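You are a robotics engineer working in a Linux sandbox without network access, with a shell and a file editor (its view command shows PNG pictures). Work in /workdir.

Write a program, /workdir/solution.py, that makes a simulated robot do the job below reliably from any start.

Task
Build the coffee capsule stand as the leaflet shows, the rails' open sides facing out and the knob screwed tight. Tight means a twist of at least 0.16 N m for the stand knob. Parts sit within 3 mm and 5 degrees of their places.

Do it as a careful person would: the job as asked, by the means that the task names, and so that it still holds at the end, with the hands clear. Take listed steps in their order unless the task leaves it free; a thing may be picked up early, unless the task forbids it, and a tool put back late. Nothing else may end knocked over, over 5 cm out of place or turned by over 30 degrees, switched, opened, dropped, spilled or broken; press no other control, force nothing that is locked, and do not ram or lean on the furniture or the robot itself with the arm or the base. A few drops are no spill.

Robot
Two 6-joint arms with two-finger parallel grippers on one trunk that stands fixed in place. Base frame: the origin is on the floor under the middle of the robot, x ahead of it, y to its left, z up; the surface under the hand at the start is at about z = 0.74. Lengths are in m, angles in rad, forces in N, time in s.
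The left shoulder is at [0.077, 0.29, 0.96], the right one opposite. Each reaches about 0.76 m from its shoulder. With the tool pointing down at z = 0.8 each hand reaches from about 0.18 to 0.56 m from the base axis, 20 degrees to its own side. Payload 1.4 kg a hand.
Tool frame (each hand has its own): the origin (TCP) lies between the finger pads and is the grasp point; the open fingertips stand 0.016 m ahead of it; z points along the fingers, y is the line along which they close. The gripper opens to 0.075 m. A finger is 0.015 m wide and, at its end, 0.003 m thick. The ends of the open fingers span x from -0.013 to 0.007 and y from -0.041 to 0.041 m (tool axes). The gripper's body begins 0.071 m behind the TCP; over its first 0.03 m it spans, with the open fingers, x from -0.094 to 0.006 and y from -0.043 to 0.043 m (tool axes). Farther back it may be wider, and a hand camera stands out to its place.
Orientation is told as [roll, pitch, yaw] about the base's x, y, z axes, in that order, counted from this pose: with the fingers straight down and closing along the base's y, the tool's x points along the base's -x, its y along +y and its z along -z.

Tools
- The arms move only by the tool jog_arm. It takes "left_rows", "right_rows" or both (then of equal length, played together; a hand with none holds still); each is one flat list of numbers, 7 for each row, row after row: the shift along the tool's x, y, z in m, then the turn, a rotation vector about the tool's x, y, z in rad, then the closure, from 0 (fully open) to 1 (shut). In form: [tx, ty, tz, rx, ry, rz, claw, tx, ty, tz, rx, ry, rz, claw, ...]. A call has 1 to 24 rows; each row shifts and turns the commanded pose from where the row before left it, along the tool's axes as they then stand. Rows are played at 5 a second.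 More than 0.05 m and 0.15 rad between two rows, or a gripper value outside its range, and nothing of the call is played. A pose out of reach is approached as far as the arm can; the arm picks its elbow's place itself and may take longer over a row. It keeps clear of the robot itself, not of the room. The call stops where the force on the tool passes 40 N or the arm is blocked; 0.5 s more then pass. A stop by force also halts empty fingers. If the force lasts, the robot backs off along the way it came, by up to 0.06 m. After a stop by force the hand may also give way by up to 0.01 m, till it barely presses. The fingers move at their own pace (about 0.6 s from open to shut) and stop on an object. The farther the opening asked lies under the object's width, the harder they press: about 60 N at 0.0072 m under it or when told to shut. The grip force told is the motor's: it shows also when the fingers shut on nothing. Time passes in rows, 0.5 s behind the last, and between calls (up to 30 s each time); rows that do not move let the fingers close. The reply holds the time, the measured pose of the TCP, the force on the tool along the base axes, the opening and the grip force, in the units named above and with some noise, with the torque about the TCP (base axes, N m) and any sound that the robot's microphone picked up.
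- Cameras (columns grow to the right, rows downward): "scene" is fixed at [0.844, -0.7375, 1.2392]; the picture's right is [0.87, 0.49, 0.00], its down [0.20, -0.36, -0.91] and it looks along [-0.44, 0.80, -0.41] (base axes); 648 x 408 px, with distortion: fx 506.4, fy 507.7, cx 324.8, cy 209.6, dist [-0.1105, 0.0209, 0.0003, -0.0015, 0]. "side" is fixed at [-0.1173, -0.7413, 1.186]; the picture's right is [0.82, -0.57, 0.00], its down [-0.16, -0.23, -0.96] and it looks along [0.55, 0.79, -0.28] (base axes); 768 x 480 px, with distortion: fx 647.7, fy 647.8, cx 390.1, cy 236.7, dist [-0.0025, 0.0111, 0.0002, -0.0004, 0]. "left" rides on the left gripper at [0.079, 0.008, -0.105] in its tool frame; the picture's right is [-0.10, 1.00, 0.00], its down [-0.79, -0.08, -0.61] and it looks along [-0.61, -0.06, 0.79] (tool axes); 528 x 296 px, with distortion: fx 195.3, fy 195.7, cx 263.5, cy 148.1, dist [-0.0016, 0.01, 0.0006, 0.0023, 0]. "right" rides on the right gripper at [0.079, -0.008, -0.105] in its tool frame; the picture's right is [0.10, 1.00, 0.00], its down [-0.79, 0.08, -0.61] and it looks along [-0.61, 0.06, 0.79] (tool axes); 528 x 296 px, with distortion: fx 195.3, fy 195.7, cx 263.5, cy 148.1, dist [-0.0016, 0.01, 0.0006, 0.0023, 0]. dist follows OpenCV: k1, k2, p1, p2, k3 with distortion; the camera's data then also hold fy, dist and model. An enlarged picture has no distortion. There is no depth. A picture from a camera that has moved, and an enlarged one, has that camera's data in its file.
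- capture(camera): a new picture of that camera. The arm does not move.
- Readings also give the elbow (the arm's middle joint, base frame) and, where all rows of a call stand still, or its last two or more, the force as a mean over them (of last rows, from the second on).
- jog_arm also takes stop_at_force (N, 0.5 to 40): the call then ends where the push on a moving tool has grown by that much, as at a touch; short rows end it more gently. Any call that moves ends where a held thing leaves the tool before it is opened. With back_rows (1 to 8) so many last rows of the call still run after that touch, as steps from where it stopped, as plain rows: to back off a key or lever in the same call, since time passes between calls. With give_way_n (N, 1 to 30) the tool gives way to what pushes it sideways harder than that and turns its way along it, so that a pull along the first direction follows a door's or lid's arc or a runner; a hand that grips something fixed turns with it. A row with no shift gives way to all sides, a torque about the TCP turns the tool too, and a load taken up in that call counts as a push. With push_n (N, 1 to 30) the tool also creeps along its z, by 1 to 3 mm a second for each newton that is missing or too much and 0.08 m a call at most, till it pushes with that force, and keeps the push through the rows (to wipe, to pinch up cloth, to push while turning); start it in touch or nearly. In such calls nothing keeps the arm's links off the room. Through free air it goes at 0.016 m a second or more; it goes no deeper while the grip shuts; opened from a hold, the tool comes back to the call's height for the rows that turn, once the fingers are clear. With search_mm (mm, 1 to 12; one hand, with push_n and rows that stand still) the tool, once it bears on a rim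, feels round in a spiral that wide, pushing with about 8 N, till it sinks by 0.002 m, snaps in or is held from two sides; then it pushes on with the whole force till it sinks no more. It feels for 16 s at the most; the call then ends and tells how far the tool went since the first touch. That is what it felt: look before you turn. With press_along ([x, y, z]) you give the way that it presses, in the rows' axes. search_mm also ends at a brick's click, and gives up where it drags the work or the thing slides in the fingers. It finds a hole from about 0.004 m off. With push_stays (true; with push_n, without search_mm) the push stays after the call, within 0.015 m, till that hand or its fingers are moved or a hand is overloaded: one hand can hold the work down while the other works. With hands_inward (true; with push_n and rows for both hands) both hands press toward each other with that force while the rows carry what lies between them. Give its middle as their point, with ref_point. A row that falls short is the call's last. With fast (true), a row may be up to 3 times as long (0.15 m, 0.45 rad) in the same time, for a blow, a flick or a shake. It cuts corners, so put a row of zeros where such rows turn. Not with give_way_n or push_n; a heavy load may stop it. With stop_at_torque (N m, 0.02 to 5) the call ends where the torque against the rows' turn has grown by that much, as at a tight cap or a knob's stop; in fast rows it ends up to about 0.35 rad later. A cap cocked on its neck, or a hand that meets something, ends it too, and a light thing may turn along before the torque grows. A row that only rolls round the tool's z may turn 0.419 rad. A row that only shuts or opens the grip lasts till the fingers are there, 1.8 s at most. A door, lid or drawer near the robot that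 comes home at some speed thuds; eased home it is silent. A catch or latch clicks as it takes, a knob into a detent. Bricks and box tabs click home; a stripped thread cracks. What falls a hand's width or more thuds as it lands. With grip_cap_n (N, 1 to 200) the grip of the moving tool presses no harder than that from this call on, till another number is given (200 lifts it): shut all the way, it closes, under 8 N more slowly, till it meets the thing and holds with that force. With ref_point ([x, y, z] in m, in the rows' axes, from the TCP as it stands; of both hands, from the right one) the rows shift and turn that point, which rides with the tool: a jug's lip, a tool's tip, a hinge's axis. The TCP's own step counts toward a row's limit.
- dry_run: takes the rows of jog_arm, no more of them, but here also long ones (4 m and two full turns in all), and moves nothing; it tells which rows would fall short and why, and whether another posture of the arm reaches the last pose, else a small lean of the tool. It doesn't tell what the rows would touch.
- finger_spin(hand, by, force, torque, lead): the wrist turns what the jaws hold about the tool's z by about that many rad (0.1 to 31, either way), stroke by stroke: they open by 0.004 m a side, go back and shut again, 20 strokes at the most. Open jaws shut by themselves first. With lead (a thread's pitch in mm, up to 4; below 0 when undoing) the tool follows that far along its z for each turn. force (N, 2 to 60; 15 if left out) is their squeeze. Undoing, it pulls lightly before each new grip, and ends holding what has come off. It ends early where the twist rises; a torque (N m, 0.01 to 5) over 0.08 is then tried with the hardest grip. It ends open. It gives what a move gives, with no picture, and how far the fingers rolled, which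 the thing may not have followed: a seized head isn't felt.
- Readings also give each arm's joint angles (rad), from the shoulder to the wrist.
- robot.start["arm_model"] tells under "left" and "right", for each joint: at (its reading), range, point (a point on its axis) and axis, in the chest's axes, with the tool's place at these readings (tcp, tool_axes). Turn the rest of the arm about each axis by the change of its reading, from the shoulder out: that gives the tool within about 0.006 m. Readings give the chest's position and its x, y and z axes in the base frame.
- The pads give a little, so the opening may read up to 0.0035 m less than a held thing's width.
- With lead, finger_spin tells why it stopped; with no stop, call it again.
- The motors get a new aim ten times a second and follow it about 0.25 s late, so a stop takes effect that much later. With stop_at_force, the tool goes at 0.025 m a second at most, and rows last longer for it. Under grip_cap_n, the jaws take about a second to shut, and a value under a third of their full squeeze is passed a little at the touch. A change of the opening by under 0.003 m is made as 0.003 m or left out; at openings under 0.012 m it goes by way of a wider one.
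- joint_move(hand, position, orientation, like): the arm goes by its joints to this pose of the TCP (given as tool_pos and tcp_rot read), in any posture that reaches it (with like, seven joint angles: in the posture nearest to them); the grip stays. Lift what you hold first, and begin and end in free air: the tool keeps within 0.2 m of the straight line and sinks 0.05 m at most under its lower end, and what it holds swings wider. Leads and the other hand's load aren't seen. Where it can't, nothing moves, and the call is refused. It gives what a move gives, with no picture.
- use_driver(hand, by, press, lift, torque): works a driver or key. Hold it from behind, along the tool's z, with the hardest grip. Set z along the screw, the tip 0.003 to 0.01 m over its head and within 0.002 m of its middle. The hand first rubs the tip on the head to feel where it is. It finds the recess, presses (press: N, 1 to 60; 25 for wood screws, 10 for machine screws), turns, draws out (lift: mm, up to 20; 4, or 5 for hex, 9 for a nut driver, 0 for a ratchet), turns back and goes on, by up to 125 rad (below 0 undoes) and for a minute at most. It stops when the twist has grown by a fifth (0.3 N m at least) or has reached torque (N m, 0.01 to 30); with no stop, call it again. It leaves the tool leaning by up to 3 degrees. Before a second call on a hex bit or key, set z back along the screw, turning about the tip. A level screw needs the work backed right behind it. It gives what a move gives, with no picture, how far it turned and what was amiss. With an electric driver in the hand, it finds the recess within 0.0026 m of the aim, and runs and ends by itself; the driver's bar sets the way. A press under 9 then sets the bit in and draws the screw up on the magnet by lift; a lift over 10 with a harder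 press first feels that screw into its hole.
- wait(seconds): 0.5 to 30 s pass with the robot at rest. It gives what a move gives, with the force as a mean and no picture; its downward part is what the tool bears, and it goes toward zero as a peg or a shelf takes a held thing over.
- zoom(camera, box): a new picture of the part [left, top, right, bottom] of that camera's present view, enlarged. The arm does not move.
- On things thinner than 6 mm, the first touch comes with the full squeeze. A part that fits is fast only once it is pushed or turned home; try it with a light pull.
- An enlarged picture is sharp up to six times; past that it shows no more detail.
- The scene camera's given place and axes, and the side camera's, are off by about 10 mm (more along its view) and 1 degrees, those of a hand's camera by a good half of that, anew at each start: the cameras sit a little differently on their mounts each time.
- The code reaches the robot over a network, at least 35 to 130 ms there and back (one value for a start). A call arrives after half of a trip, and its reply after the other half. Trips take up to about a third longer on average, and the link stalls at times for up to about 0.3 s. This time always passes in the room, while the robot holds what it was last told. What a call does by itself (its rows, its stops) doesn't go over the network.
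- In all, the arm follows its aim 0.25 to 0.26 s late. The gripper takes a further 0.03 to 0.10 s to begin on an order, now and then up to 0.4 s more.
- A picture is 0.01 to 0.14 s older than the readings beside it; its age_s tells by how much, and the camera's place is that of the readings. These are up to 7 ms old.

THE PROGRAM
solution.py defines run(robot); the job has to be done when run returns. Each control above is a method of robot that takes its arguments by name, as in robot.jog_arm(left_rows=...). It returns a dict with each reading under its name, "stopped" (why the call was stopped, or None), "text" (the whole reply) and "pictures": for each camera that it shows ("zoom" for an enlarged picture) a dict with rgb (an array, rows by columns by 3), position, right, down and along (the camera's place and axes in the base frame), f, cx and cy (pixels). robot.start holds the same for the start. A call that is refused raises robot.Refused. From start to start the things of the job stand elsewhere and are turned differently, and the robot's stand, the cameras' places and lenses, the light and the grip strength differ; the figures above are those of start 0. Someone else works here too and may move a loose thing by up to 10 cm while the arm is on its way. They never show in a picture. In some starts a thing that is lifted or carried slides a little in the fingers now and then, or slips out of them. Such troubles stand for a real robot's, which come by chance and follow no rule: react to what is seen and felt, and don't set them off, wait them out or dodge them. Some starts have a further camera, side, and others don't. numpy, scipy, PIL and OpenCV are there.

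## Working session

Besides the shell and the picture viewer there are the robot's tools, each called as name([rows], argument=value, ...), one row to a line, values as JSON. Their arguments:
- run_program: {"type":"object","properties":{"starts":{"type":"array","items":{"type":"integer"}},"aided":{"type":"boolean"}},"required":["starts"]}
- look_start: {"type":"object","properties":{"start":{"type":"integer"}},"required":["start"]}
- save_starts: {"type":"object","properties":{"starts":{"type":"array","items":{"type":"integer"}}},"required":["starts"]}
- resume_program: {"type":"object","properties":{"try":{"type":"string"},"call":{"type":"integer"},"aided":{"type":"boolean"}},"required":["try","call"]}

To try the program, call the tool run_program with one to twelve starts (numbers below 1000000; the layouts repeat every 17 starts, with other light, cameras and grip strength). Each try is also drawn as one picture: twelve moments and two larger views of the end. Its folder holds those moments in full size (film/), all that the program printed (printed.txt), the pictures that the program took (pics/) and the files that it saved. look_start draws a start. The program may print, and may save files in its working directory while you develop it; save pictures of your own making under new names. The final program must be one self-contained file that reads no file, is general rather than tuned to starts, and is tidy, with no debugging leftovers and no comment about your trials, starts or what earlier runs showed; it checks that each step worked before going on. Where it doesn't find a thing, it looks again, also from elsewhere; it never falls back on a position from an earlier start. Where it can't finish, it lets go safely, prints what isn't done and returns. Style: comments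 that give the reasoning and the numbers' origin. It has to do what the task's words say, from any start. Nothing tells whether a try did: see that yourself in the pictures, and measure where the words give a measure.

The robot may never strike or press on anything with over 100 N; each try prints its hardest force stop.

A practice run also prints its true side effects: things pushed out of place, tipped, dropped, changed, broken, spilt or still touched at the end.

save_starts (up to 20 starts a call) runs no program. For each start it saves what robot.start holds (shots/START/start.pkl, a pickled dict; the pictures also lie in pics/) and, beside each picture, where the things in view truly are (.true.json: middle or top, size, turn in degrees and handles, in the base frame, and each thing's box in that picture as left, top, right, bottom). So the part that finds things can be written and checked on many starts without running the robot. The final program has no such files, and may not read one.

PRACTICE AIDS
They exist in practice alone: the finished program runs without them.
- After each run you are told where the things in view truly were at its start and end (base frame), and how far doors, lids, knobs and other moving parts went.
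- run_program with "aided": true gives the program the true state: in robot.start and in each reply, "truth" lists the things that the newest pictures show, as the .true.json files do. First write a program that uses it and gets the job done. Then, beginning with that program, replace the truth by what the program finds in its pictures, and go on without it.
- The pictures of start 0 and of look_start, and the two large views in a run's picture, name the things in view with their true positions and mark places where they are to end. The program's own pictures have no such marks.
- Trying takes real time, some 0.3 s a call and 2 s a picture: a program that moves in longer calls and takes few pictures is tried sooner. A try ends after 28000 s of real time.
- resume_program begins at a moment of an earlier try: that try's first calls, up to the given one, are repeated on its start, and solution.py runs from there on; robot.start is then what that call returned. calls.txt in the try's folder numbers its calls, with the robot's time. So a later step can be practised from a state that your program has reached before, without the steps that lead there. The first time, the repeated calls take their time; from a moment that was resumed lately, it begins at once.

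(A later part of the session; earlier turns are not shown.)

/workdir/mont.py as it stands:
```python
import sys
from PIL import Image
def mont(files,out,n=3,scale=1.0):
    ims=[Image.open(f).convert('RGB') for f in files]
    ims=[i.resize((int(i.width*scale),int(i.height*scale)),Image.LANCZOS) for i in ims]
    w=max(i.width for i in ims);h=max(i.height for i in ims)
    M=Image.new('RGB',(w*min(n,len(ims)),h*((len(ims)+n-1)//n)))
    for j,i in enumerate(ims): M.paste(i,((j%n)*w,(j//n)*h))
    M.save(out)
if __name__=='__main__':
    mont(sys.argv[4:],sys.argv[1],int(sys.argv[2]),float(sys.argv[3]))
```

```bash
cd /workdir; cat dev/d_arm.py dev/dbg.py dev/rep.py; cat lg rng
```

```text
# ---------------------------------------------------------------------------
# One arm: its reach, the error of its readings, and its motions
# ---------------------------------------------------------------------------

class Trouble(Exception):
    """A step did not work out."""


class Hopeless(Exception):
    """Trying again would not help."""


FINGERS_DOWN = np.diag([-1.0, 1.0, -1.0])
WIDE_OPEN = 75                      # mm
PAD = np.array([0, 0, 11 * MM])     # where the fingers bear: 5 mm short of their ends


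def attitude(heading, lean):
    """Jaws level, the fingers leaning from straight down toward heading."""
    return rot([0, 0, heading]) @ rot([0, -lean, 0]) @ FINGERS_DOWN


def heading_of(T):
    return bearing_of(T[:3, 1]) - np.pi / 2


def lean_of(T):
    return np.arctan2(T[:3, 2] @ level(heading_of(T)), -T[2, 2])


def steps(A, B, shift, turn):
    """Poses on the straight way from A (left out) to B, at most shift and turn apart."""
    d = offset(A, B)
    n = int(max(norm(d[:3]) / shift, norm(d[3:]) / turn)) + 1
    return [nudged(A, d * i / n) for i in range(1, n + 1)]


def camera_pose(picture):
    u, _, vt = np.linalg.svd(np.array([picture["right"], picture["down"], picture["along"]]).T)
    return frame(picture["position"], u @ vt)


class Linkage:
    """The arm in closed form: a turret, three parallel hinges, a side hinge and a roll."""

    STIFFNESS = np.array([80, 80, 80, 10, 10, 10])      # N m a rad, from the sag under a known load

    def __init__(self, model, chest):
        used = [0, 1, 3, 4, 5, 6]       # the model's third joint is a dummy
        point, axis = np.array(model["point"])[used] + chest, np.array(model["axis"])[used]
        at, self.ranges = np.array(model["at"])[used], np.array(model["range"])[used]
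        wrist = point[4] + axis[4] * ((point[5] - point[4]) @ axis[4])
        tool = frame(np.add(model["tcp"], chest), np.array(model["tool_axes"]).T)
        self.wrist = apply(inv(tool), wrist)
        self.base = np.r_[point[0, :2], point[1, 2]]
        self.stand_off = norm(point[1] - self.base)
        self.upper, self.fore, self.palm = norm(np.array([point[2], point[3], wrist]) - point[1:4])
        self.zero = 0
        self.zero = at - self.solve(tool)[0]
        # The side hinge's and the roll's ranges are even about their middles: no sign is needed.
        self.zero[[0, 4, 5]] = 0, self.ranges[4].mean(), 0

    def solve(self, T):
        """Joint angles, the length (m) that the arm has to spare, and the joints' points and axes."""
        wrist, x, z = apply(T, self.wrist), T[:3, 0], T[:3, 2]
        turret = bearing_of(wrist - self.base)
        out, across = level(turret), level(turret + np.pi / 2)
        palm = np.arctan2(z @ out, z[2]) % (2 * np.pi)
        side_axis = np.cos(palm) * out - np.sin(palm) * UP
        shoulder = self.base + self.stand_off * out
        hinge = wrist - self.palm * (np.sin(palm) * out + np.cos(palm) * UP)
        ahead, above = (hinge - shoulder) @ out, hinge[2] - shoulder[2]
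        span, a, b = np.hypot(ahead, above), self.upper, self.fore
        bend = np.arccos(np.clip((span ** 2 - a * a - b * b) / (2 * a * b), -1, 1))
        upper = np.arctan2(ahead, above) - np.arctan2(b * np.sin(bend), a + b * np.cos(bend))
        elbow = shoulder + a * (np.sin(upper) * out + np.cos(upper) * UP)
        angles = np.array([turret, upper, bend, palm - upper - bend, np.arcsin(z @ across),
                           np.arctan2(-side_axis @ T[:3, 1], side_axis @ x)]) + self.zero
        return (angles, a + b - span, np.array([self.base, shoulder, elbow, hinge, wrist, wrist]),
                np.array([UP, across, across, across, side_axis, z]))

    def slack(self, T):
        """How far (m) the pose is inside the arm's reach; a joint's spare turn counts at 0.2 m."""
        angles, spare, _, _ = self.solve(T)
        turn = min((angles - self.ranges[:, 0]).min(), (self.ranges[:, 1] - angles).min())
        return min(spare, 0.2 * turn)

    def bulk(self, T):
        """Points all over the two links behind the wrist, which don't roll with the tool."""
        _, _, points, axes = self.solve(T)
        return np.vstack([apply(frame(end, np.c_[np.cross(axes[1], z), axes[1], z]), shape.cloud)
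                          for shape, end, z in zip(link_shapes(), points[3:5], unit(points[3:5] - points[2:4]))])

    def pressing(self, T, push):
        """The aim for which fingers that are held at T push straight down (N).

        An aim straight under T would not do: the soft wrist would push as hard outward as down.
        """
        _, _, points, axes = self.solve(T)
        torques = (axes * np.cross(apply(T, PAD) - points, -push * UP)).sum(1)
        for point, turn in zip(points[::-1], (axes * (torques / self.STIFFNESS)[:, None])[::-1]):
            T = frame(point, rot(turn)) @ frame(-point) @ T
        return T


class ReadingError:
    """Where the tool truly is, given where it is read: a Gaussian process over sightings.

    The error is mostly that of joints whose zero is off, the wrist's by the most. Smooth
    terms in posture and in time take up the rest (sag, play).
    """

    JOINTS = np.array([0.7, 0.8, 1.0, 2.5, 2.0, 2.5]) * DEG
    TOOL = np.array([1.5 * MM, 1 * MM, 3 * MM] + [0.6 * DEG] * 3)
    BASE = np.array([8 * MM] * 3 + [0.2 * DEG] * 3)
    REST = np.array([0.7 * MM] * 3 + [0.2 * DEG] * 3)

    def __init__(self, linkage):
        self.linkage = linkage
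        self.features, self.angles, self.errors = np.zeros((0, 18)), np.zeros((0, 6)), np.zeros(0)
        self.inverse = np.zeros((0, 0))
        # The place is true to some millimetres amid the work, however the joints are off.
        self.usual = 0
        self.usual = np.diag([1, 1, 1, 0, 0, 0]) @ self._joint_effects(
            frame([0.38, linkage.base[1] / 3, 0.9], FINGERS_DOWN))[1]

    def _joint_effects(self, T):
        angles, _, points, axes = self.linkage.solve(T)
        return angles, np.vstack([np.cross(axes, T[:3, 3] - points).T, axes.T]) - self.usual

    def _describe(self, T):
        angles, effects = self._joint_effects(T)
        return angles, np.c_[effects * self.JOINTS, np.kron(np.eye(2), T[:3, :3]) * self.TOOL,
                             np.diag(self.BASE)]

    def _kernel(self, angles, features, index):
        apart = norm(angles[:, None] - self.angles)
        since = np.abs(index[:, None] - np.arange(len(self.angles)))
        likeness = np.exp(-(apart / 0.6) ** 2) + 0.4 * np.exp(-apart / 0.3 - since / 3)
        return features @ self.features.T + np.kron(likeness, np.diag(self.REST ** 2))

    def learn(self, read, true):
        angles, features = self._describe(read)
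        self.angles = np.vstack([self.angles, angles])[-60:]
        self.features = np.vstack([self.features, features])[-360:]
        self.errors = np.r_[self.errors, offset(read, true)][-360:]
        n = len(self.angles)
        noise = np.diag(np.tile((0.3 * self.REST) ** 2, n))
        self.inverse = np.linalg.inv(self._kernel(self.angles, self.features, np.arange(n)) + noise)

    def at(self, read):
        """The step from the read pose to the true one, and its standard deviations."""
        angles, features = self._describe(read)
        k = self._kernel(angles[None], features, np.array([len(self.angles) - 1]))
        gain = k @ self.inverse
        variance = (features ** 2).sum(1) + 1.8 * self.REST ** 2 - (gain * k).sum(1)
        return gain @ self.errors, np.sqrt(variance)


class Arm:
    """All poses that an Arm takes and gives are true ones, unless they are called read or aim."""

    def __init__(self, robot, side):
        self.robot, self.side, self.reply = robot, side, robot.start
        self.sign = 1 if side == "left" else -1
        self.linkage = Linkage(robot.start["arm_model"][side], np.array(robot.start["chest position"]))
        self.error = ReadingError(self.linkage)
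        self.aim, self.gap, self.load = self.read, WIDE_OPEN, None
        self.lens = robot.start["pictures"][side]
        self.hand = Body(side + " hand", hand_shape(WIDE_OPEN), self.read, skin=1 * MM)
        self.wrist = Body(side + " wrist", wrist_shape(), frame(), self.hand)
        self.told_mount = inv(self.read) @ camera_pose(self.lens)
        self.camera = Body(side + " camera", None, self.told_mount, self.hand)
        self.mat_colour = None

    def value(self, name):
        return np.array(self.reply[f"{self.side}_{name}"])

    @property
    def read(self):
        turn = Rotation.from_euler("xyz", self.value("tcp_rot")).as_matrix()
        return frame(self.value("tool_pos"), turn @ FINGERS_DOWN)

    @property
    def pose(self):
        return self.hand.local

    @property
    def opening(self):
        return float(self.value("grip_width")) / MM

    @property
    def holding(self):
        """The opening reads up to 3.5 mm under the width of what is held."""
        return self.load is not None and -4.5 < self.opening - self.load.width < 2.5

    @property
    def lead(self):
        """From the tool to its aim. Each mm beyond the friction's 3 presses with about 0.3 N."""
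        return offset(self.read, self.aim)

    def toward(self, place):
        return bearing_of(place - self.linkage.base)

    def reading_for(self, T):
        read = nudged(T, -self.error.at(T)[0])
        return nudged(T, -self.error.at(read)[0])

    def slack(self, T):
        return self.linkage.slack(nudged(T, -self.error.at(T)[0]))

    def call(self, control, **arguments):
        try:
            return control(**arguments)
        except self.robot.Refused as refusal:
            raise Trouble(f"the robot refused: {refusal}") from refusal

    def play(self, aims, **options):
        for first in range(0, len(aims), 24):
            way, rows = [self.aim, *aims[first:first + 24]], []
            for step in (inv(A) @ B for A, B in itertools.pairwise(way)):
                rows += [*step[:3, 3], *rotvec(step[:3, :3]), 1 - self.gap / WIDE_OPEN]
            self.reply = self.call(self.robot.jog_arm, **{self.side + "_rows": [float(v) for v in rows]}, **options)
            self.aim = self.read if self.reply["stopped"] else way[-1]
            self.hand.local = nudged(self.read, self.error.at(self.read)[0])
            self.hand.shape = hand_shape(round(self.opening))
            if self.reply["stopped"]:
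                raise Trouble(f"the {self.side} arm stopped: {self.reply['stopped']}")

    def move(self, *poses, speed=0.18, rest=1):
        """Straight through the poses, at speed (m/s); rest is the number of still rows at the end."""
        aims, last = [], nudged(self.aim, self.error.at(self.aim)[0])
        for pose in poses:
            aims += [self.reading_for(T) for T in steps(last, pose, speed / 5, 0.135)]
            last = pose
        self.play(aims + aims[-1:] * rest)

    def shift(self, step, rest=0):
        """Nudges the aim, which keeps whatever lead it has over the joints' friction."""
        aims = steps(self.aim, nudged(self.aim, np.r_[step, 0, 0, 0][:6]), 0.01, 0.06)
        self.play(aims + aims[-1:] * rest)

    def settle(self, T, point=(0, 0, 0), across=0.7 * MM, height=1.5 * MM):
        """Friction leaves the tool short of its aim: add what is missing till it is at T.

        The joints stick and slip by about 1 mm, so the limits, which hold for the given
        point of the tool, are eased try by try.
        """
        for ease in np.linspace(1, 2, 12):
            miss, off = offset(self.pose, T), apply(T, point) - apply(self.pose, point)
            if max(norm(off[:2]) / across, abs(off[2]) / height, norm(miss[3:]) / (0.8 * DEG)) < ease:
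                return
            if norm(self.lead[:3]) > 0.022:     # about 6 N: twice what friction and a load account for
                self.relax()
                raise Trouble(f"something is in the {self.side} hand's way")
            self.shift(0.8 * miss)

    def wriggle(self, aim, radius):
        """Draws a star about an aim at which the load just touches, while the push grows to 2 N."""
        star = [nudged(aim, np.r_[radius * np.sin(k * np.pi / 3) * level(k * np.pi / 17),
                                  0, 0, 4 * radius * np.sin(k * np.pi / 8)]) for k in range(1, 49)]
        self.play([self.linkage.pressing(T, push) for T, push in zip(star, np.linspace(0, 2, 48))])

    def relax(self):
        """Takes back the aim's lead, so that the hand neither presses nor springs off."""
        self.shift(offset(self.aim, self.read))

    def grip(self, gap, force=200):
        """Sets the opening (mm); shut on a thing, the fingers press with force (N) at most."""
        if gap != self.gap or gap == 0:
            self.gap = gap
            self.play([self.aim] * 2, grip_cap_n=force)

    def picture(self, points=None):
        """The whole view, or one enlarged about the points as far as it stays sharp (6 times)."""
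        size = np.array(self.lens["rgb"].shape[1::-1], float)
        middle, part = size / 2, 1.0
        if points is not None:
            c = apply(inv(self.camera.pose), points)
            pixels = [self.lens["cx"], self.lens["cy"]] + self.lens["f"] * c[:, :2] / np.maximum(c[:, 2:], 0.01)
            low, high = np.clip(pixels.min(0) - 7, 0, size), np.clip(pixels.max(0) + 7, 0, size)
            part = np.clip(((high - low) / size).max(), 1 / 6, 1)
            middle = np.clip((low + high) / 2, part * size / 2, size - part * size / 2)
        box = np.clip([middle - part * size / 2, middle + part * size / 2], 0, size)
        reply = self.call(self.robot.zoom, camera=self.side, box=[float(v) for v in box.ravel()])
        return View(reply["pictures"]["zoom"], self.camera)


# ======================= development aids (not part of the final program) =======================
import os, time, pickle
np.set_printoptions(precision=2,suppress=True,linewidth=200)
import builtins
def print(*a,**k):
    with open('log.txt','a') as f: builtins.print(*a,**k,file=f)
SC=np.r_[[MM]*3,[DEG]*3]
class Abort(BaseException): pass
LIMIT=[6,1300]
class Spy:
    def __init__(s,r): s.r=r; s.start=r.start; s.Refused=r.Refused; s.n=0; s.bad=0; s.truth=r.start.get('truth'); s.t0=time.time()
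    def __getattr__(s,name):
        def call(**k):
            if s.bad>LIMIT[0] or s.n>LIMIT[1]: raise Abort()
            s.n+=1; r=getattr(s.r,name)(**k)
            if r.get('truth'): s.truth=r['truth']
            if name!='zoom':
                x=[l for l in r['text'].split('\n') if not l.startswith(('left_','right_','chest','time_s','taken','head pan')) and 'joints allow' not in l and not l.startswith('stops so far')]
                if x: print(f'   [{s.n}] ',' | '.join(x)[:400])
            return r
        return call
def tru(word):
    return [(t['centre'],t.get('yaw'),t.get('tilt')) for t in SPY.truth or [] if word in t['name']]
def draw(view,traces):
    im=(255*(view.rgb/255.)**.8).astype(np.uint8)
    for t in traces:
        if t.view is view:
            for p,h in zip(t.pixels,t.hits()):
                x,y=np.round(p).astype(int)
                if 0<=x<im.shape[1] and 0<=y<im.shape[0]: im[y,x]=(0,255,255) if h else (255,0,255)
    return im
def snap(traces,tag=''):
    V=list(dict.fromkeys(t.view for t in traces)); os.makedirs('d',exist_ok=True)
    if V:
        im=np.hstack([draw(v,traces) for v in V]); cv2.putText(im,f'{SPY.n} {tag}',(4,290),0,.5,(255,255,0),1); cv2.imwrite(f'd/{SPY.n:04d}{tag}.png',im[...,::-1])
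def outside(cam,X,size,tag):
    p=SPY.start['pictures'].get(cam)
    if p is None: return
    c=apply(inv(campose0(p)),X); K=np.array([[p['f'],0,p['cx']],[0,p['fy'],p['cy']],[0,0,1]])
    (u,v)=cv2.projectPoints(c[None],np.zeros(3),np.zeros(3),K,np.array(p['dist'],float))[0].ravel(); r=size/2*p['f']/c[2]; h,w=p['rgb'].shape[:2]
    try: im=SPY.zoom(camera=cam,box=[max(0,u-r),max(0,v-r),min(w,u+r),min(h,v+r)])['pictures']['zoom']['rgb'].copy()
    except SPY.Refused: return
    os.makedirs('d',exist_ok=True); cv2.putText(im,f'{SPY.n} {tag}',(4,20),0,.6,(255,255,0),1); cv2.imwrite(f'd/o{SPY.n:04d}{tag}.png',im[...,::-1])
campose0=camera_pose

import traceback
np.set_printoptions(precision=1)
def st(arm): return f"{arm.side[0]} lead {arm.lead[:3]/MM} gap {arm.opening:.1f}"
def ps(p): return f'{p.name} {p.place/MM} tilt {tilt_of(p.pose)/DEG:.1f} yaw {bearing_of(p.pose[:3,0])/DEG:.0f}' if p.known else p.name+' lost'
def spy(cls,name,after):
    f=getattr(cls,name)
    def g(s,*a,**k):
        t=time.process_time(); r=f(s,*a,**k); x=after(s,r,*a); t=time.process_time()-t
        if x: print(f'[{SPY.n}] {name}',' '.join(str(x).split()),f'({t:.0f}s)' if t>2 else '')
        return r
    setattr(cls,name,g)
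_meas=Bench.measure
def bodies_of(s): return [s.board,*s.parts,s.left.hand,s.right.hand,s.left.camera,s.right.camera]
def record(s,arm,views,parts):
    B=bodies_of(s)
    with open('states.pkl','ab') as f: pickle.dump(dict(n=SPY.n,arm=arm.side,views=len(views),state=[(b.local,B.index(b.parent) if b.parent else None) for b in B],parts={B.index(p):d for p,d in parts.items()},
        load=[a.load and B.index(a.load) for a in s.arms],read=arm.read,err=arm.error.at(arm.read),opening=[a.opening for a in s.arms]),f)
def meas(s,arm,views,parts):
    record(s,arm,views,parts); T=arm.pose; P={p:p.local for p in parts or {}}; tr=_meas(s,arm,views,parts); snap(tr)
    names=list(dict.fromkeys(x.body for x in tr if x.body.name!='holder')); d=lambda a,b:'%.1f/%.1f'%(norm(offset(a,b)[:3])/MM,norm(offset(a,b)[3:])/DEG)
    print(f'  [{SPY.n}] look',arm.side[0],d(T,arm.pose),' '.join(f"{'*'*(b is arm.load)}{b.name[:5]}:{100*share_met(tr,b):.0f}"+(f'({d(P[b],b.local)})' if b in P else '') for b in names))
    if arm.load and 'swivel' in [f.name for f in traceback.extract_stack()]: print(f'[{SPY.n}] in hand lean {lean_of(inv(arm.load.local))/DEG:.0f} pad {apply(inv(arm.load.local),PAD)/MM} met {share_met(tr,arm.load):.2f}')
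    return tr
Bench.measure=meas
_fit=fit
def fit(views,bodies,*a):
    tr=_fit(views,bodies,*a)
    if traceback.extract_stack()[-2].name=='confirm' and tr:
        m=min(share_met([t]) for t in tr)
        if m>.65: print(f'  [{SPY.n}] try',ps(bodies[0]),f'{m:.2f}',len(tr)); snap(tr,f'c{m*100:.0f}')
    return tr
spy(Finder,'first_fix',lambda s,r,arm,*a:f'{r} {offset(arm.read,arm.pose)/SC} mat {arm.mat_colour}')
spy(Bench,'find_mount',lambda s,r,arm,v:f'{r} {offset(arm.told_mount,arm.camera.local)/SC}')
spy(Finder,'find_board',lambda s,r:f'{s.board.place/MM}')
spy(Finder,'search',lambda s,r,p,*a:ps(p))
spy(Hands,'plan',lambda s,r,p,*a:f'{p.name} '+(f'{r[0].side} lean {lean_of(r[1])/DEG:.0f} z {apply(r[1],PAD)[2]/MM:.0f} from {wrap(heading_of(p.pose@r[1]))/DEG:.0f} to {r[2].name} {wrap(heading_of(r[2].pose@r[1]))/DEG:.0f}' if r else 'NONE'))
spy(Hands,'grasp',lambda s,r,arm,p,h:st(arm)+f' off {offset(h,inv(p.local))/SC}')
spy(Hands,'lower',lambda s,r,arm,*a:f'{r/MM:.1f} '+st(arm))
spy(Job,'start_thread',lambda s,r,arm,*a:f'{s.knob.local[2,3]/MM:.1f}')
spy(Job,'find_stand',lambda s,r:ps(s.foot))
spy(Job,'find_turn',lambda s,r,a:ps(s.black))
spy(Job,'stand_up',lambda s,r,p:'.')
spy(Hands,'shove',lambda s,r,p:'.')
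spy(Hands,'put_aside',lambda s,r,arm:'.')
spy(Hands,'swivel',lambda s,r,arm:f'lean {lean_of(inv(arm.load.local))/DEG:.0f} pad {apply(inv(arm.load.local),PAD)/MM}')
spy(Hands,'landing',lambda s,r,arm,*a:f'{(r[:3,3]-s.board.place)/MM} tilt {tilt_of(r)/DEG:.0f} in hand {lean_of(inv(arm.load.local))/DEG:.0f}')
spy(Job,'turn_carousel',lambda s,r,arm,a:f'{a/DEG:.0f} '+st(arm))
spy(Job,'twist_read',lambda s,r,arm:f'{r} lead {arm.lead[5]/DEG:.1f} h {heading_of(arm.pose)/DEG:.1f} at {(s.knob.place-s.foot.place)/MM} F {arm.value("ft_force")}')
spy(Job,'tighten',lambda s,r,arm,f:f'{r:.2f} friction {f}')
spy(Job,'inspect',lambda s,r,arm,p=None:ps(p) if p else 'stand')
_bi=Job.sits_in
def bi(s,p,seat):
    r=_bi(s,p,seat); d=offset(seat.pose,p.pose)
    if r or (norm(d[:3])<.02 and (p in s.rails or abs(d[5])<(.8 if p is s.cream else .27))): print(f'[{SPY.n}] sits',p.name,r,d/SC)
    return r
Job.sits_in=bi
_ti=Trouble.__init__
def ti(s,*a):
    SPY.bad+=1; _ti(s,*a); print(f'[{SPY.n}] TROUBLE',*a,'<'.join(f.name for f in traceback.extract_stack()[-2:4:-1] if f.name!='g')[:90])
Trouble.__init__=ti
_run=run
def run(robot):
    global SPY
    SPY=Spy(robot)
    try: _run(SPY)
    except Abort: print('ABORT')
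    finally: print('cpu %.0f wall %.0f'%(time.process_time(),time.time()-SPY.t0))
"""replay of recorded states"""
import pickle,glob,json,time,sys,os
exec(''.join(open(f).read() for f in sorted(glob.glob('/workdir/dev/[a-h]_*.py'))))
np.set_printoptions(precision=1,suppress=True,linewidth=200)
SC=np.r_[[MM]*3,[DEG]*3]
class R: start=pickle.load(open('/workdir/shots/1/start.pkl','rb'))
class Run:
    def __init__(s,name):
        s.d='/workdir/runs/'+name; s.S=[]; f=open(s.d+'/states.pkl','rb')
        while True:
            try: s.S.append(pickle.load(f))
            except EOFError: break
        s.P=dict(zip([int(l.split()[0]) for l in open(s.d+'/calls.txt') if 'zoom' in l],sorted(glob.glob(s.d+'/pics/*_zoom.png'),key=lambda p:int(os.path.basename(p).split('_')[0]))))
        s.j=Job(R)
        for a,l in zip(s.j.arms,[l for l in open(s.d+'/log.txt') if 'first_fix True' in l]): a.mat_colour=np.array(l.split('mat [')[1].split(']')[0].split(),float)
    def view(s,n,arm):
        f=s.P[n]; p=json.load(open(f[:-3]+'json')); p['rgb']=np.ascontiguousarray(cv2.imread(f)[...,::-1]); return View(p,arm.camera)
    def load(s,st):
        if not isinstance(st,dict): st=next(x for x in s.S if x['n']==st)
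        j=s.j; B=[j.board,*j.parts,j.left.hand,j.right.hand,j.left.camera,j.right.camera]
        for b,(T,p) in zip(B,st['state']): b.local,b.parent=T,(None if p is None else B[p])
        for a,l,o in zip(j.arms,st['load'],st['opening']): a.load=B[l] if l else None; a.hand.shape=hand_shape(round(o))
        arm=getattr(j,st['arm']); s.B=B; Arm.read=st['read']; arm.error.at=lambda read:st['err']
        return arm,[s.view(n,arm) for n in range(st['n']-st['views']+1,st['n']+1)],{B[k]:d for k,d in st['parts'].items()}
def draw(view,traces):
    im=(255*(view.rgb/255.)**.8).astype(np.uint8)
    for t in traces:
        if t.view is view:
            for p,h in zip(t.pixels,t.hits()):
                x,y=np.round(p).astype(int)
                if 0<=x<im.shape[1] and 0<=y<im.shape[0]: im[y,x]=(0,255,255) if h else (255,0,255)
    return im
#!/bin/bash
# lg RUN : short log
grep -v "^  \[.*\] \(look\|try\)\|twist_read\|^Trying" /workdir/runs/$1/log.txt | sed 's/  */ /g' | cut -c1-${2:-170}
#!/bin/bash
awk -F'[][]' -v a=$2 -v b=$3 '$2+0>=a && $2+0<=b' /workdir/runs/$1/log.txt | sed 's/  */ /g;s/\[ /[/g;s/board:100 //' | cut -c1-${4:-140}
```

```bash
cd /workdir; ls runs/029_start121 runs/029_start121/pics | head -30; ./rng 029_start121 225 430 | cut -c1-220
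```

```text
runs/029_start121:
calls.txt
d
film.png
log.txt
printed.txt
solution.py
states.pkl
[225] turn_carousel -92 r lead [0.1 1.6 -1.6] gap 51.8 
 [232] look r 0.1/0.1 foot:93(0.7/0.0) black:96(0.4/2.4) rail:83 rail:64
 [234] look r 0.1/0.0 foot:94(0.1/0.0) black:98(0.0/0.2) rail:94(0.7/1.2) rail:91(2.9/3.5)
[234] sits rail True [-0.3 0.4 -0.4 -0.4 0.1 1.1]
[234] sits rail True [0.1 0.7 -0.3 -0.1 -0.3 -1.7]
[234] inspect rail [470.6 3.8 844.8] tilt 2.7 yaw -9 
[234] plan rail right lean 45 z 22 from 0 to slot 81 
 [237] look r 1.2/0.3 board:100
 [240] look r 1.4/0.3 rail:95(0.5/2.0)
 [243] look r 1.2/0.1 board:99 rail:94(0.3/0.8)
[245] grasp r lead [-0.1 -0.4 -0. ] gap 51.8 off [-0.2 -0.2 0.3 0. -0.3 -0.1] 
 [248] look r 0.4/0.1 board:99 *rail:60(7.9/1.5)
 [248] look r 0.0/0.0 board:99 *rail:66(1.5/1.4)
 [248] look r 0.0/0.0 board:99 *rail:65(0.1/0.4)
 [249] stopped in row 6 (right hand): the held thing left the tool; the commanded pose is now the measured one
[249] TROUBLE the right arm stopped: stopped in row 6 (right hand): the held thing left the tool; the commanded pose is now the measured one
 [254] look r 0.8/0.1 foot:93(0.2/0.0) black:96(0.2/0.3) rail:83 rail:69
 [256] look r 0.1/0.0 foot:91(0.1/0.0) black:97(0.0/0.1) rail:92(0.8/1.0) rail:90(0.5/1.9)
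[256] sits rail True [-0.4 0.5 -0.4 -0.5 0.2 0.9]
[256] sits rail True [-0.2 0.5 -0. -0.2 -0.1 -1.9]
[256] inspect stand 
 [259] try rail [494.9 -212.8 804.2] tilt 49.3 yaw -38 0.68 2
 [259] try rail [494.9 -213. 804.1] tilt 49.3 yaw -38 0.70 2
 [260] try rail [663.6 -153.2 802.4] tilt 56.1 yaw -92 0.66 2
 [260] try rail [662.4 -153.1 801.2] tilt 54.4 yaw -92 0.68 2
 [262] look r 1.4/0.3 board:100
 [264] try rail [499.4 -221.9 759.6] tilt 85.7 yaw -102 0.66 3
 [264] try rail [498.6 -222. 761.5] tilt 86.8 yaw -99 0.65 3
 [264] try rail [495.6 -221.8 767.4] tilt 89.8 yaw -25 0.82 3
 [264] try rail [495.5 -221.8 767.4] tilt 89.8 yaw -26 0.82 3
 [264] try rail [495.6 -221.8 767.4] tilt 89.8 yaw -26 0.83 3
 [264] try rail [495.5 -221.8 767.4] tilt 89.8 yaw -26 0.83 3
 [264] try rail [498.7 -222. 761.3] tilt 86.7 yaw -101 0.68 3
 [264] try rail [489.4 -220.4 776.5] tilt 93.3 yaw -134 0.70 3
 [264] try rail [495.5 -221.8 767.4] tilt 89.8 yaw -26 0.83 3
 [264] try rail [495.5 -221.8 767.4] tilt 89.8 yaw -26 0.83 3
 [264] try rail [495.5 -221.8 767.4] tilt 89.8 yaw -26 0.83 3
 [264] try rail [495.5 -221.8 767.4] tilt 89.8 yaw -26 0.84 3
 [264] try rail [495.6 -221.8 767.4] tilt 89.8 yaw -25 0.82 3
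 [264] try rail [495.6 -221.8 767.4] tilt 89.8 yaw -24 0.83 3
 [264] try rail [498.8 -222. 761.2] tilt 86.6 yaw -101 0.68 3
 [264] try rail [498.5 -222. 761.7] tilt 86.9 yaw -97 0.65 3
 [269] look r 1.0/0.2 board:100
 [271] try rail [500.4 -222. 763.1] tilt 88.3 yaw -92 0.81 2
 [271] try rail [500.4 -222. 763.1] tilt 88.3 yaw -92 0.80 2
 [271] try rail [495.3 -221.6 768. ] tilt 89.9 yaw -28 0.85 2
 [271] try rail [495.4 -221.6 767.9] tilt 89.9 yaw -27 0.86 2
 [271] try rail [502.6 -221.5 760.1] tilt 87.3 yaw -92 0.78 2
 [271] try rail [502.5 -221.5 760.3] tilt 87.4 yaw -94 0.80 2
 [271] try rail [503.6 -223.2 757. ] tilt 91.4 yaw 6 0.79 2
 [271] try rail [503.3 -222.2 758.5] tilt 88.9 yaw -71 0.77 2
 [271] try rail [495.2 -221.6 768.1] tilt 89.9 yaw -30 0.85 2
 [271] try rail [495.3 -221.6 768. ] tilt 89.9 yaw -29 0.86 2
 [271] try rail [496.4 -222.3 766. ] tilt 91.2 yaw -79 0.79 2
 [271] try rail [495.1 -221.6 768.2] tilt 90.0 yaw -33 0.86 2
 [271] try rail [490.6 -223.4 807.5] tilt 48.2 yaw -38 0.66 2
 [271] try rail [491. -222.5 807.8] tilt 48.7 yaw -38 0.67 2
 [271] try rail [495.3 -221.6 768.1] tilt 89.9 yaw -30 0.85 2
 [271] try rail [495.3 -221.6 768. ] tilt 89.9 yaw -29 0.86 2
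 [271] try rail [495.2 -221.6 768.1] tilt 89.9 yaw -30 0.85 2
 [271] try rail [495.3 -221.6 768. ] tilt 89.9 yaw -29 0.86 2
 [271] try rail [495.2 -225. 768.2] tilt 94.6 yaw 64 0.69 2
 [271] try rail [494.7 -223.2 770.7] tilt 90.7 yaw 101 0.75 2
 [272] try rail [445.1 -204.4 810.3] tilt 51.8 yaw -38 0.71 2
 [272] try rail [444.4 -204.8 810.9] tilt 52.0 yaw -38 0.74 2
 [273] try rail [421.7 -234.2 810.9] tilt 32.1 yaw -38 0.66 2
 [273] try rail [422.5 -233.1 810.9] tilt 32.0 yaw -38 0.66 2
 [274] try rail [662.9 -170.8 801.4] tilt 52.0 yaw -78 0.66 2
 [274] try rail [678.4 -156.3 799.5] tilt 54.3 yaw -82 0.65 2
 [274] try rail [678.2 -158. 799.8] tilt 54.3 yaw -83 0.68 2
 [276] look r 1.1/0.3 board:97
 [278] try rail [495.1 -221.8 768.1] tilt 90.1 yaw -43 0.85 3
 [278] try rail [495.1 -221.8 768.1] tilt 90.1 yaw -45 0.86 3
 [278] try rail [492.5 -223.2 772.3] tilt 91.6 yaw 135 0.69 3
 [278] try rail [493.9 -222.7 769.2] tilt 90.3 yaw -39 0.72 3
 [278] try rail [493.8 -222.5 769.6] tilt 89.9 yaw -37 0.69 3
 [278] try rail [494.2 -223.3 771. ] tilt 91.0 yaw 74 0.81 3
 [278] try rail [494.2 -223.3 771. ] tilt 91.0 yaw 73 0.81 3
[278] search rail [495.1 -221.8 768.1] tilt 90.1 yaw -45 (125s)
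[278] plan rail right lean 45 z 22 from 0 to slot 81 
 [281] look r 0.5/0.2 board:100
 [285] look r 1.2/0.2 rail:92(0.6/1.8)
 [288] look r 1.4/0.6 rail:93(0.7/0.9)
[291] grasp r lead [0.4 0. -2. ] gap 51.8 off [-0.1 0.1 -0.5 -0.2 -0.1 -0.5] 
 [294] look r 1.0/0.2 *rail:92(1.1/0.9)
 [297] look r 0.3/0.2 foot:75(0.1/0.0) black:98(0.1/0.5) rail:96 *rail:95(2.5/1.5)
 [302] look r 0.9/0.2 foot:72(1.2/0.0) black:99(0.1/0.2) rail:94 *rail:96(0.0/0.2)
[316] lower 1.0 r lead [1.7 0.3 -5.1] gap 51.8 
 [318] look r 0.7/0.1 foot:74(0.4/0.0) black:97(0.1/4.0) rail:94 *rail:97(0.1/0.7)
[320] turn_carousel -94 r lead [1.9 -0.1 -2.6] gap 51.8 
 [327] look r 0.7/0.2 foot:91(1.1/0.0) black:97(0.6/3.2) rail:91 rail:91 rail:58
 [329] look r 0.3/0.1 foot:93(0.0/0.0) black:98(0.1/0.3) rail:92(0.7/0.4) rail:93(0.4/0.7) rail:91(3.1/4.2)
[329] sits rail True [0.1 0.7 -0.2 -0.4 0. -0. ]
[329] sits rail True [-0.3 -0. -0.2 -0.1 0.2 -0.6]
[329] sits rail True [-0.3 -0.3 -0.1 -0.3 -0.1 -2. ]
[329] inspect rail [472.1 2.5 845.6] tilt 0.2 yaw -11 
[329] plan rail NONE 
 [333] look r 2.9/0.5 board:99 rail:92(0.4/1.0)
 [336] look r 0.9/0.3 rail:85(0.3/0.5)
 [336] look r 0.0/0.0 rail:84(0.0/0.0)
 [336] look r 0.0/0.0 rail:85(0.0/0.0)
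[339] grasp r lead [-2.2 -0.9 -2.7] gap 51.8 off [-0.3 -1. 0.9 -0.3 -0.5 -0. ] (2s)
 [342] look r 1.8/0.3 *rail:86(0.4/1.2)
[342] landing [-90. 120. 5.6] tilt 91 in hand 135 
 [344] look r 2.4/0.5 board:94
[351] lower 3.5 r lead [0.1 -3.3 -13.7] gap 51.8 
[354] put_aside . (10s)
 [356] try rail [410.7 121.1 761.5] tilt 89.8 yaw -54 0.92 2
 [356] try rail [410.7 121.1 761.5] tilt 89.8 yaw -50 0.92 2
 [356] try rail [425. 118. 757.8] tilt 89.8 yaw 108 0.90 2
 [356] try rail [425. 118. 757.8] tilt 89.8 yaw 109 0.90 2
 [356] try rail [410.7 121.1 761.5] tilt 89.8 yaw -50 0.92 2
 [356] try rail [410.8 121. 761.5] tilt 89.8 yaw -53 0.91 2
 [356] try rail [425.1 118. 757.8] tilt 89.7 yaw 113 0.90 2
 [356] try rail [425.1 118. 757.8] tilt 89.7 yaw 110 0.90 2
 [356] try rail [425.1 118. 757.9] tilt 90.3 yaw 118 0.89 2
 [356] try rail [425.1 118. 757.8] tilt 90.3 yaw 115 0.90 2
 [356] try rail [425.1 118. 757.9] tilt 90.3 yaw 116 0.90 2
 [356] try rail [425.1 118. 757.8] tilt 90.3 yaw 116 0.91 2
 [360] look l 1.1/0.2 board:99
 [362] try rail [425.7 117.1 756.3] tilt 90.4 yaw -105 0.70 3
 [362] try rail [426.4 117.2 754.9] tilt 90.9 yaw -109 0.68 3
 [364] try rail [424.1 116.4 759.5] tilt 88.4 yaw -30 0.69 3
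 [364] try rail [424.6 116.7 757.7] tilt 89.9 yaw -98 0.72 3
 [367] look l 1.0/0.2 board:100
 [369] try rail [424.3 115.5 758.3] tilt 89.3 yaw 41 0.71 3
 [369] try rail [425.3 116.4 756.2] tilt 90.4 yaw -68 0.85 3
 [369] try rail [425.3 116.4 756.3] tilt 90.3 yaw -70 0.84 3
[369] search rail [425.3 116.6 756.4] tilt 90.3 yaw -70 (78s)
[369] plan rail right lean 50 z 22 from 167 to slot 79 
 [374] look r 5.5/0.3 rail:98(1.1/0.8)
 [377] look r 0.5/0.1 rail:100(0.6/0.1)
[382] grasp r lead [-0.9 0.5 -1.8] gap 51.8 off [0.3 0.1 1. -0.2 -0.1 0.4] 
 [385] look r 0.1/0.1 *rail:100(0.7/0.2)
 [388] look r 0.9/0.2 foot:60(0.8/0.0) black:99(0.0/0.2) rail:100 *rail:95(0.7/1.0) rail:86
 [396] look r 0.4/0.0 foot:64(0.5/0.0) black:100(0.1/0.1) rail:100 *rail:95(0.7/1.1) rail:95
[404] lower 14.1 r lead [-0.4 -1. -7. ] gap 51.8 
[410] lower 2.7 r lead [4.4 0.5 -6.1] gap 51.8 
 [412] look r 1.4/0.2 foot:76(1.4/0.0) black:97(0.1/1.9) rail:100 *rail:93(1.5/1.0) rail:98
 [419] look r 0.8/0.2 foot:81(0.3/0.0) black:93(0.7/1.4) rail:83 rail:94 rail:46 rail:72
 [421] look r 0.3/0.0 foot:92(0.1/0.0) black:97(0.0/0.4) rail:93(0.5/0.4) rail:95(0.4/0.7) rail:96(9.8/9.2) rail:93(0.3/2.3)
[421] sits rail True [-0.3 0.4 -0.1 -0.3 0.3 -0.1]
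[421] sits rail True [-0.3 -0.1 -0.2 0.1 0.2 -0.7]
[421] sits rail True [1.9 9.6 -0. -9.1 1.5 -0.1]
[421] sits rail True [-0.3 -0.1 -0.1 -0.2 -0. -2.2]
[421] inspect rail [506.8 -34.5 845.4] tilt 9.0 yaw 80 
 [425] look l 0.6/0.2 foot:86(0.6/0.0) black:90(0.6/1.2) rail:49 rail:64 rail:62 rail:84
 [427] look l 0.6/0.1 foot:86(0.3/0.0) black:91(0.0/0.6) rail:80(0.4/0.5) rail:80(0.4/1.6) rail:82(0.6/1.0) rail:88(0.4/1.2)
[427] sits rail True [-0.1 -0. -0.4 -0.2 0.2 0.5]
[427] sits rail True [0.3 -0.3 -0. 0.2 0.1 -1.6]
[427] sits rail True [2.1 9.6 -0.7 -8.6 2. -0.9]
[427] sits rail True [0.3 -0.1 -0.1 0.2 0.2 -1.2]
[427] inspect stand ls: cannot access 'runs/029_start121/pics': No such file or directory
```

```bash
cd /workdir; ls runs/029_start121/d | sed -n '/035/,/043/p' | tr '\n' ' '; cd runs/029_start121/d; python3 /workdir/mont.py /workdir/v/a.png 1 1 0374.png 0385.png 0388.png 0421.png; cat ../printed.txt | tail
```

```text
0356c89.png 0356c90.png 0356c91.png 0356c92.png 0360.png 0362c68.png 0362c70.png 0364c69.png 0364c72.png 0367.png 0369c71.png 0369c84.png 0369c85.png 0374.png 0377.png 0385.png 0388.png 0396.png 0412.png 0419.png 0421.png 0425.png 0427.png 0431.png 
```

View /workdir/v/a.png

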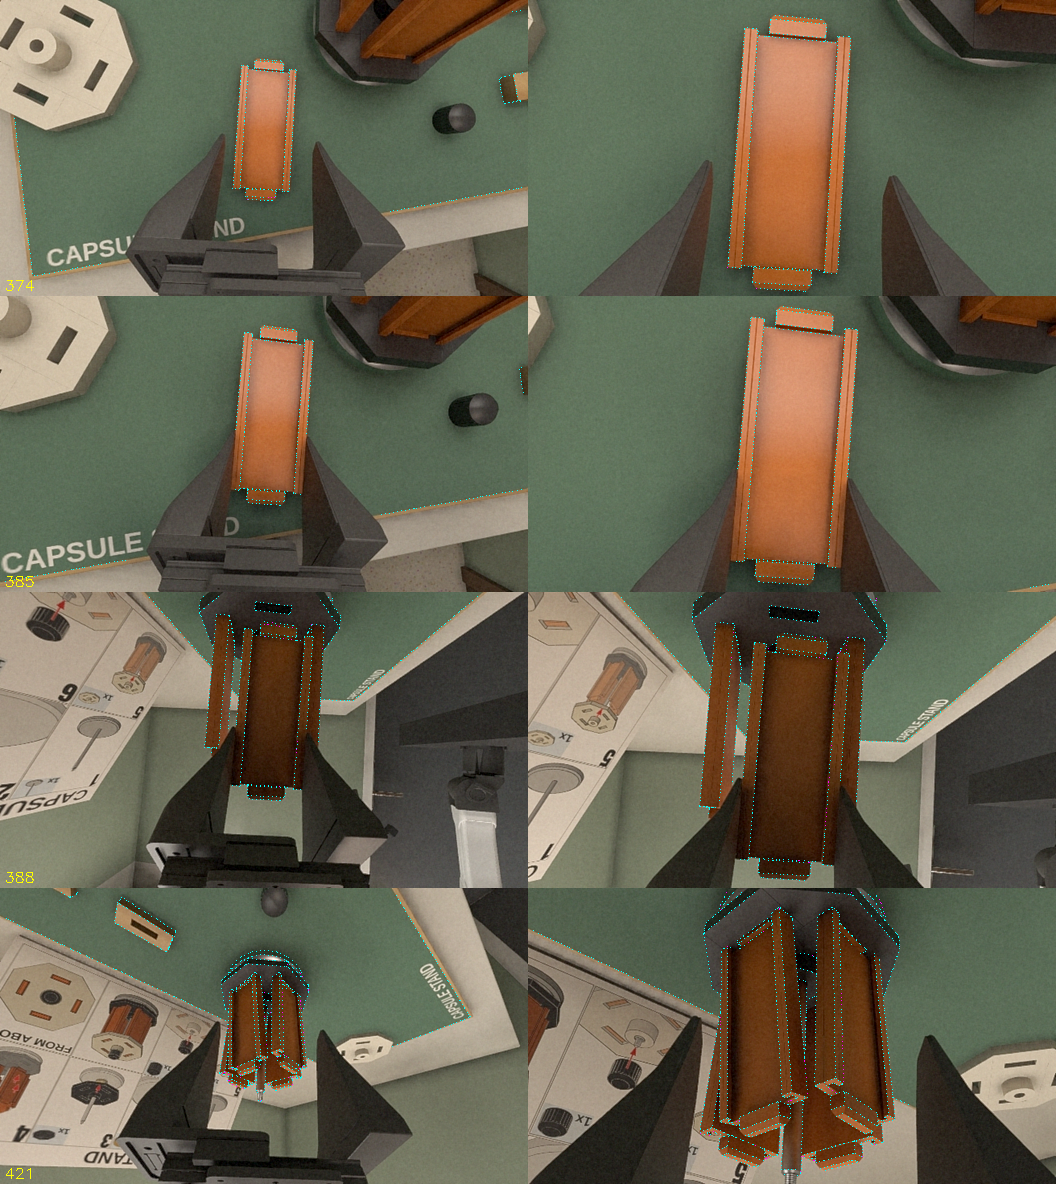

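View /workdir/runs/029_start121/film.png

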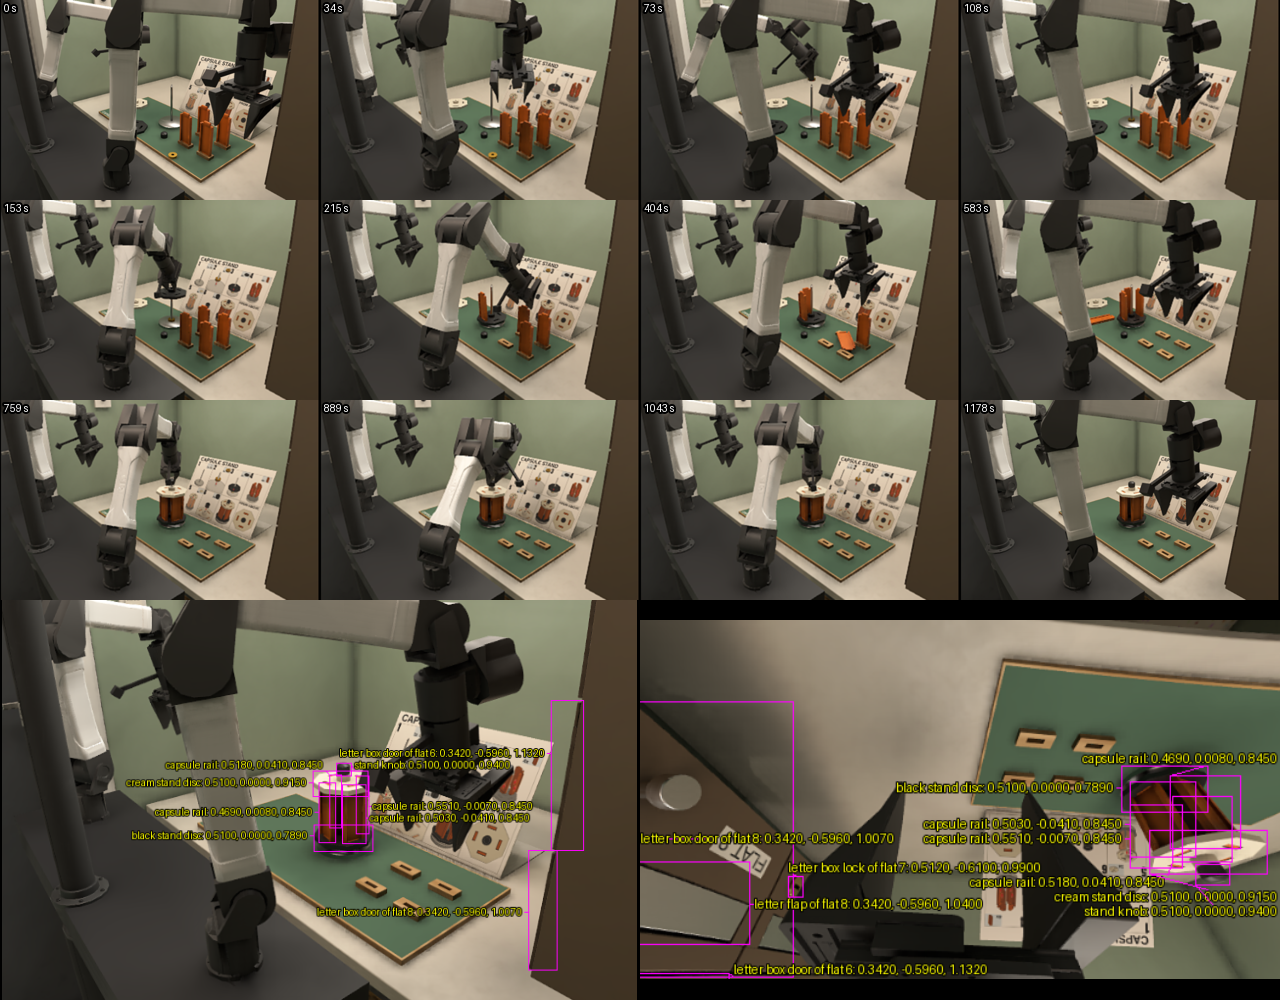

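```bash
cd /workdir; ./rng 029_start120 345 440 200; ls runs/029_start120/d | sed -n '/038/,/043/p' | tr '\n' ' '; sed -n 395,425p runs/029_start120/calls.txt | cut -c1-150
```

```text
[347] grasp l lead [-1.3 1.1 -2.5] gap 28.3 off [0.6 -0.1 0. -0.2 0.2 -0.1] 
 [350] look l 0.5/0.1 board:97 *cream:94(0.3/0.1)
 [353] look l 0.6/0.3 foot:100(1.2/0.0) rail:100 rail:87 rail:84 *cream:98(0.0/0.0)
 [356] look l 2.0/0.4 foot:93(0.9/0.0) rail:100 rail:76 rail:70 *cream:98(0.0/0.0)
[371] lower 3.5 l lead [0.2 2. -9. ] gap 28.3 
 [373] look l 0.7/0.2 foot:87(1.1/0.0) black:67(0.0/1.0) rail:97 rail:60 rail:60 *cream:98(0.5/1.3)
 [380] look l 0.8/0.1 foot:95(0.2/0.0) black:91(0.0/1.0) rail:85(0.6/1.3) rail:80(0.1/1.0) cream:96(0.7/0.5) rail:30(0.4/0.4)
[380] sits rail True [0.4 -0.1 0.1 -0.1 -0.4 0.2]
[380] sits rail True [-0.5 0.4 -0. -0.1 -0.1 1.3]
[380] sits rail True [-0.1 -0. -0. 0.3 -0. -1. ]
[380] sits rail True [0. 0. 0. -0. -0. 0.]
[380] sits cream disc True [-0.2 -0.1 0.7 -0.1 -0. 0.1]
[380] inspect cream disc [408.4 -55.5 902.8] tilt 0.1 yaw -8 
[380] plan knob left lean 40 z 12 from -75 to seat -45 
 [384] look l 3.0/0.4 knob:99(0.4/1.4)
 [387] look l 0.7/0.1 knob:95(0.4/1.4)
[391] grasp l lead [0.3 0.7 -2.2] gap 26.9 off [-0.3 0.4 -0.3 -0.3 0.1 0.2] 
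 [394] look l 0.4/0.2 *knob:93(0.8/0.3)
 [397] look l 0.9/0.2 foot:71(0.3/0.0) rail:100 cream:98(0.1/0.1) *knob:96(2.3/2.0)
 [402] look l 0.5/0.1 foot:73(0.1/0.0) rail:40 cream:96(0.1/0.1) *knob:95(0.4/0.4)
[407] lower 3.9 l lead [0.8 0.1 -8.2] gap 26.9 
 [409] look l 1.4/0.1 foot:89(0.4/0.0) rail:40 rail:100 cream:96(0.1/0.1) *knob:95(0.2/0.1)
[414] start_thread 185.3 (2s)
 [418] look l 0.4/0.1 foot:91(0.3/0.0) rail:97 cream:94(0.1/0.2) knob:14(0.4/0.3)
 [418] look l 0.0/0.0 foot:100(0.1/0.0) rail:97 cream:94(0.0/0.0) knob:18(1.4/0.2)
 [418] look l 0.1/0.0 foot:100(0.1/0.0) cream:95(0.0/0.0) knob:15(0.3/0.4)
[418] TROUBLE the knob is not where it should be sight<sight_knob<screw<mount<advance<build
 [423] look l 0.4/0.2 foot:88(1.0/0.0) black:92(0.3/0.8) rail:87 rail:80 cream:93(0.4/0.2) rail:30
[423] inspect stand 
 [436] look r 0.2/0.1 board:100
0038c96.png 0038c97.png 0038c98.png 0042.png 0045.png 0053.png 0056.png 0061.png 0071.png 0084.png 0087.png 0091.png 0094.png 0100.png 0103.png 0107.png 0118.png 0133.png 0136.png 0140.png 0143.png 0149.png 0152.png 0157.png 0167.png 0176.png 0178.png 0181.png 0184.png 0187.png 0193.png 0196.png 0200.png 0210.png 0219.png 0221.png 0224.png 0227.png 0230.png 0237.png 0240.png 0244.png 0251.png 0260.png 0262.png 0265.png 0269.png 0272.png 0277.png 0280.png 0283.png 0288.png 0298.png 0305.png 0307.png 0312.png 0315.png 0320.png 0326.png 0328.png 0330c95.png 0330c96.png 0335.png 0337c93.png 0337c94.png 0341.png 0344.png 0350.png 0353.png 0356.png 0373.png 0380.png 0384.png 0387.png 0394.png 0397.png 0402.png 0409.png 0418.png 0423.png 0436.png 395 387.6 s jog_arm
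396 387.7 s zoom
397 387.7 s zoom
398 389.1 s jog_arm
399 389.9 s jog_arm
400 390.7 s jog_arm
401 390.7 s zoom
402 390.8 s zoom
403 392.3 s jog_arm
404 393.0 s jog_arm
405 393.8 s jog_arm
406 394.5 s jog_arm
407 395.3 s jog_arm
408 395.3 s zoom
409 395.4 s zoom
410 399.0 s jog_arm
411 399.9 s jog_arm
412 400.9 s jog_arm
413 402.0 s jog_arm
414 403.8 s jog_arm
415 406.2 s jog_arm
416 407.2 s jog_arm
417 407.2 s zoom
418 407.3 s zoom
419 410.8 s jog_arm
420 412.2 s jog_arm
421 413.4 s jog_arm
422 413.4 s zoom
423 413.4 s zoom
424 414.1 s zoom
425 414.1 s zoom
```

```bash
cd /workdir; grep -h start_thread runs/02[2-9]_*/log.txt | awk '{print $3}' | sort -n | tr '\n' ' '; echo; for r in runs/02[6-9]_*; do echo -n "$r "; grep -B6 start_thread $r/log.txt | grep "lower\|start_thread" | tail -2 | awk '{printf "%s %s; ", $2,$3}'; echo; done; cd runs/029_start120/d; python3 /workdir/mont.py /workdir/v/a.png 1 1 0402.png 0409.png 0418.png 0423.png
```

```text
181.1 182.3 182.4 182.4 182.5 182.6 182.7 182.7 182.7 183.1 183.2 183.3 183.4 183.4 183.4 183.4 183.4 183.5 183.5 183.6 183.6 183.7 183.7 183.7 183.8 183.8 183.9 184.1 184.2 184.2 184.3 184.3 184.3 184.5 185.1 185.3 
runs/026_start53 lower 5.0; start_thread 185.1; 
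runs/026_start54 lower 1.9; start_thread 182.7; 
runs/026_start55 lower 3.0; start_thread 182.4; 
runs/026_start58 lower 3.6; start_thread 184.3; 
runs/026_start60 lower 4.6; start_thread 182.4; 
runs/026_start63 lower 3.0; start_thread 184.2; 
runs/026_start65 lower 2.6; start_thread 183.4; 
runs/026_start66 lower 1.8; start_thread 183.5; 
runs/027_start101 lower 4.3; start_thread 182.3; 
runs/027_start102 lower 2.9; start_thread 183.7; 
runs/027_start103 lower 3.3; start_thread 184.2; 
runs/027_start104 lower 2.7; start_thread 183.4; 
runs/027_start105 lower 2.6; start_thread 183.3; 
runs/027_start106 lower 5.0; start_thread 182.5; 
runs/027_start107 lower 2.7; start_thread 183.1; 
runs/027_start108 lower 3.5; start_thread 183.6; 
runs/027_start109 lower 4.8; start_thread 184.3; 
runs/027_start110 lower 4.7; start_thread 183.8; 
runs/027_start111 
runs/027_start112 lower 2.8; start_thread 183.2; 
runs/028_start111 
runs/029_start111 lower 2.7; start_thread 183.6; 
runs/029_start113 lower 3.5; start_thread 184.5; 
runs/029_start114 lower 2.8; start_thread 183.7; 
runs/029_start115 lower 2.6; start_thread 183.7; 
runs/029_start116 lower 2.7; start_thread 182.6; 
runs/029_start117 lower 2.6; start_thread 183.5; 
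runs/029_start118 lower 4.2; start_thread 182.7; 
runs/029_start119 lower 5.3; start_thread 183.4; 
runs/029_start120 lower 3.9; start_thread 185.3; 
runs/029_start121 lower 1.8; start_thread 182.7; 
runs/029_start122 lower 3.0; start_thread 183.8; 
runs/029_start124 lower 4.1; start_thread 184.1; 
```

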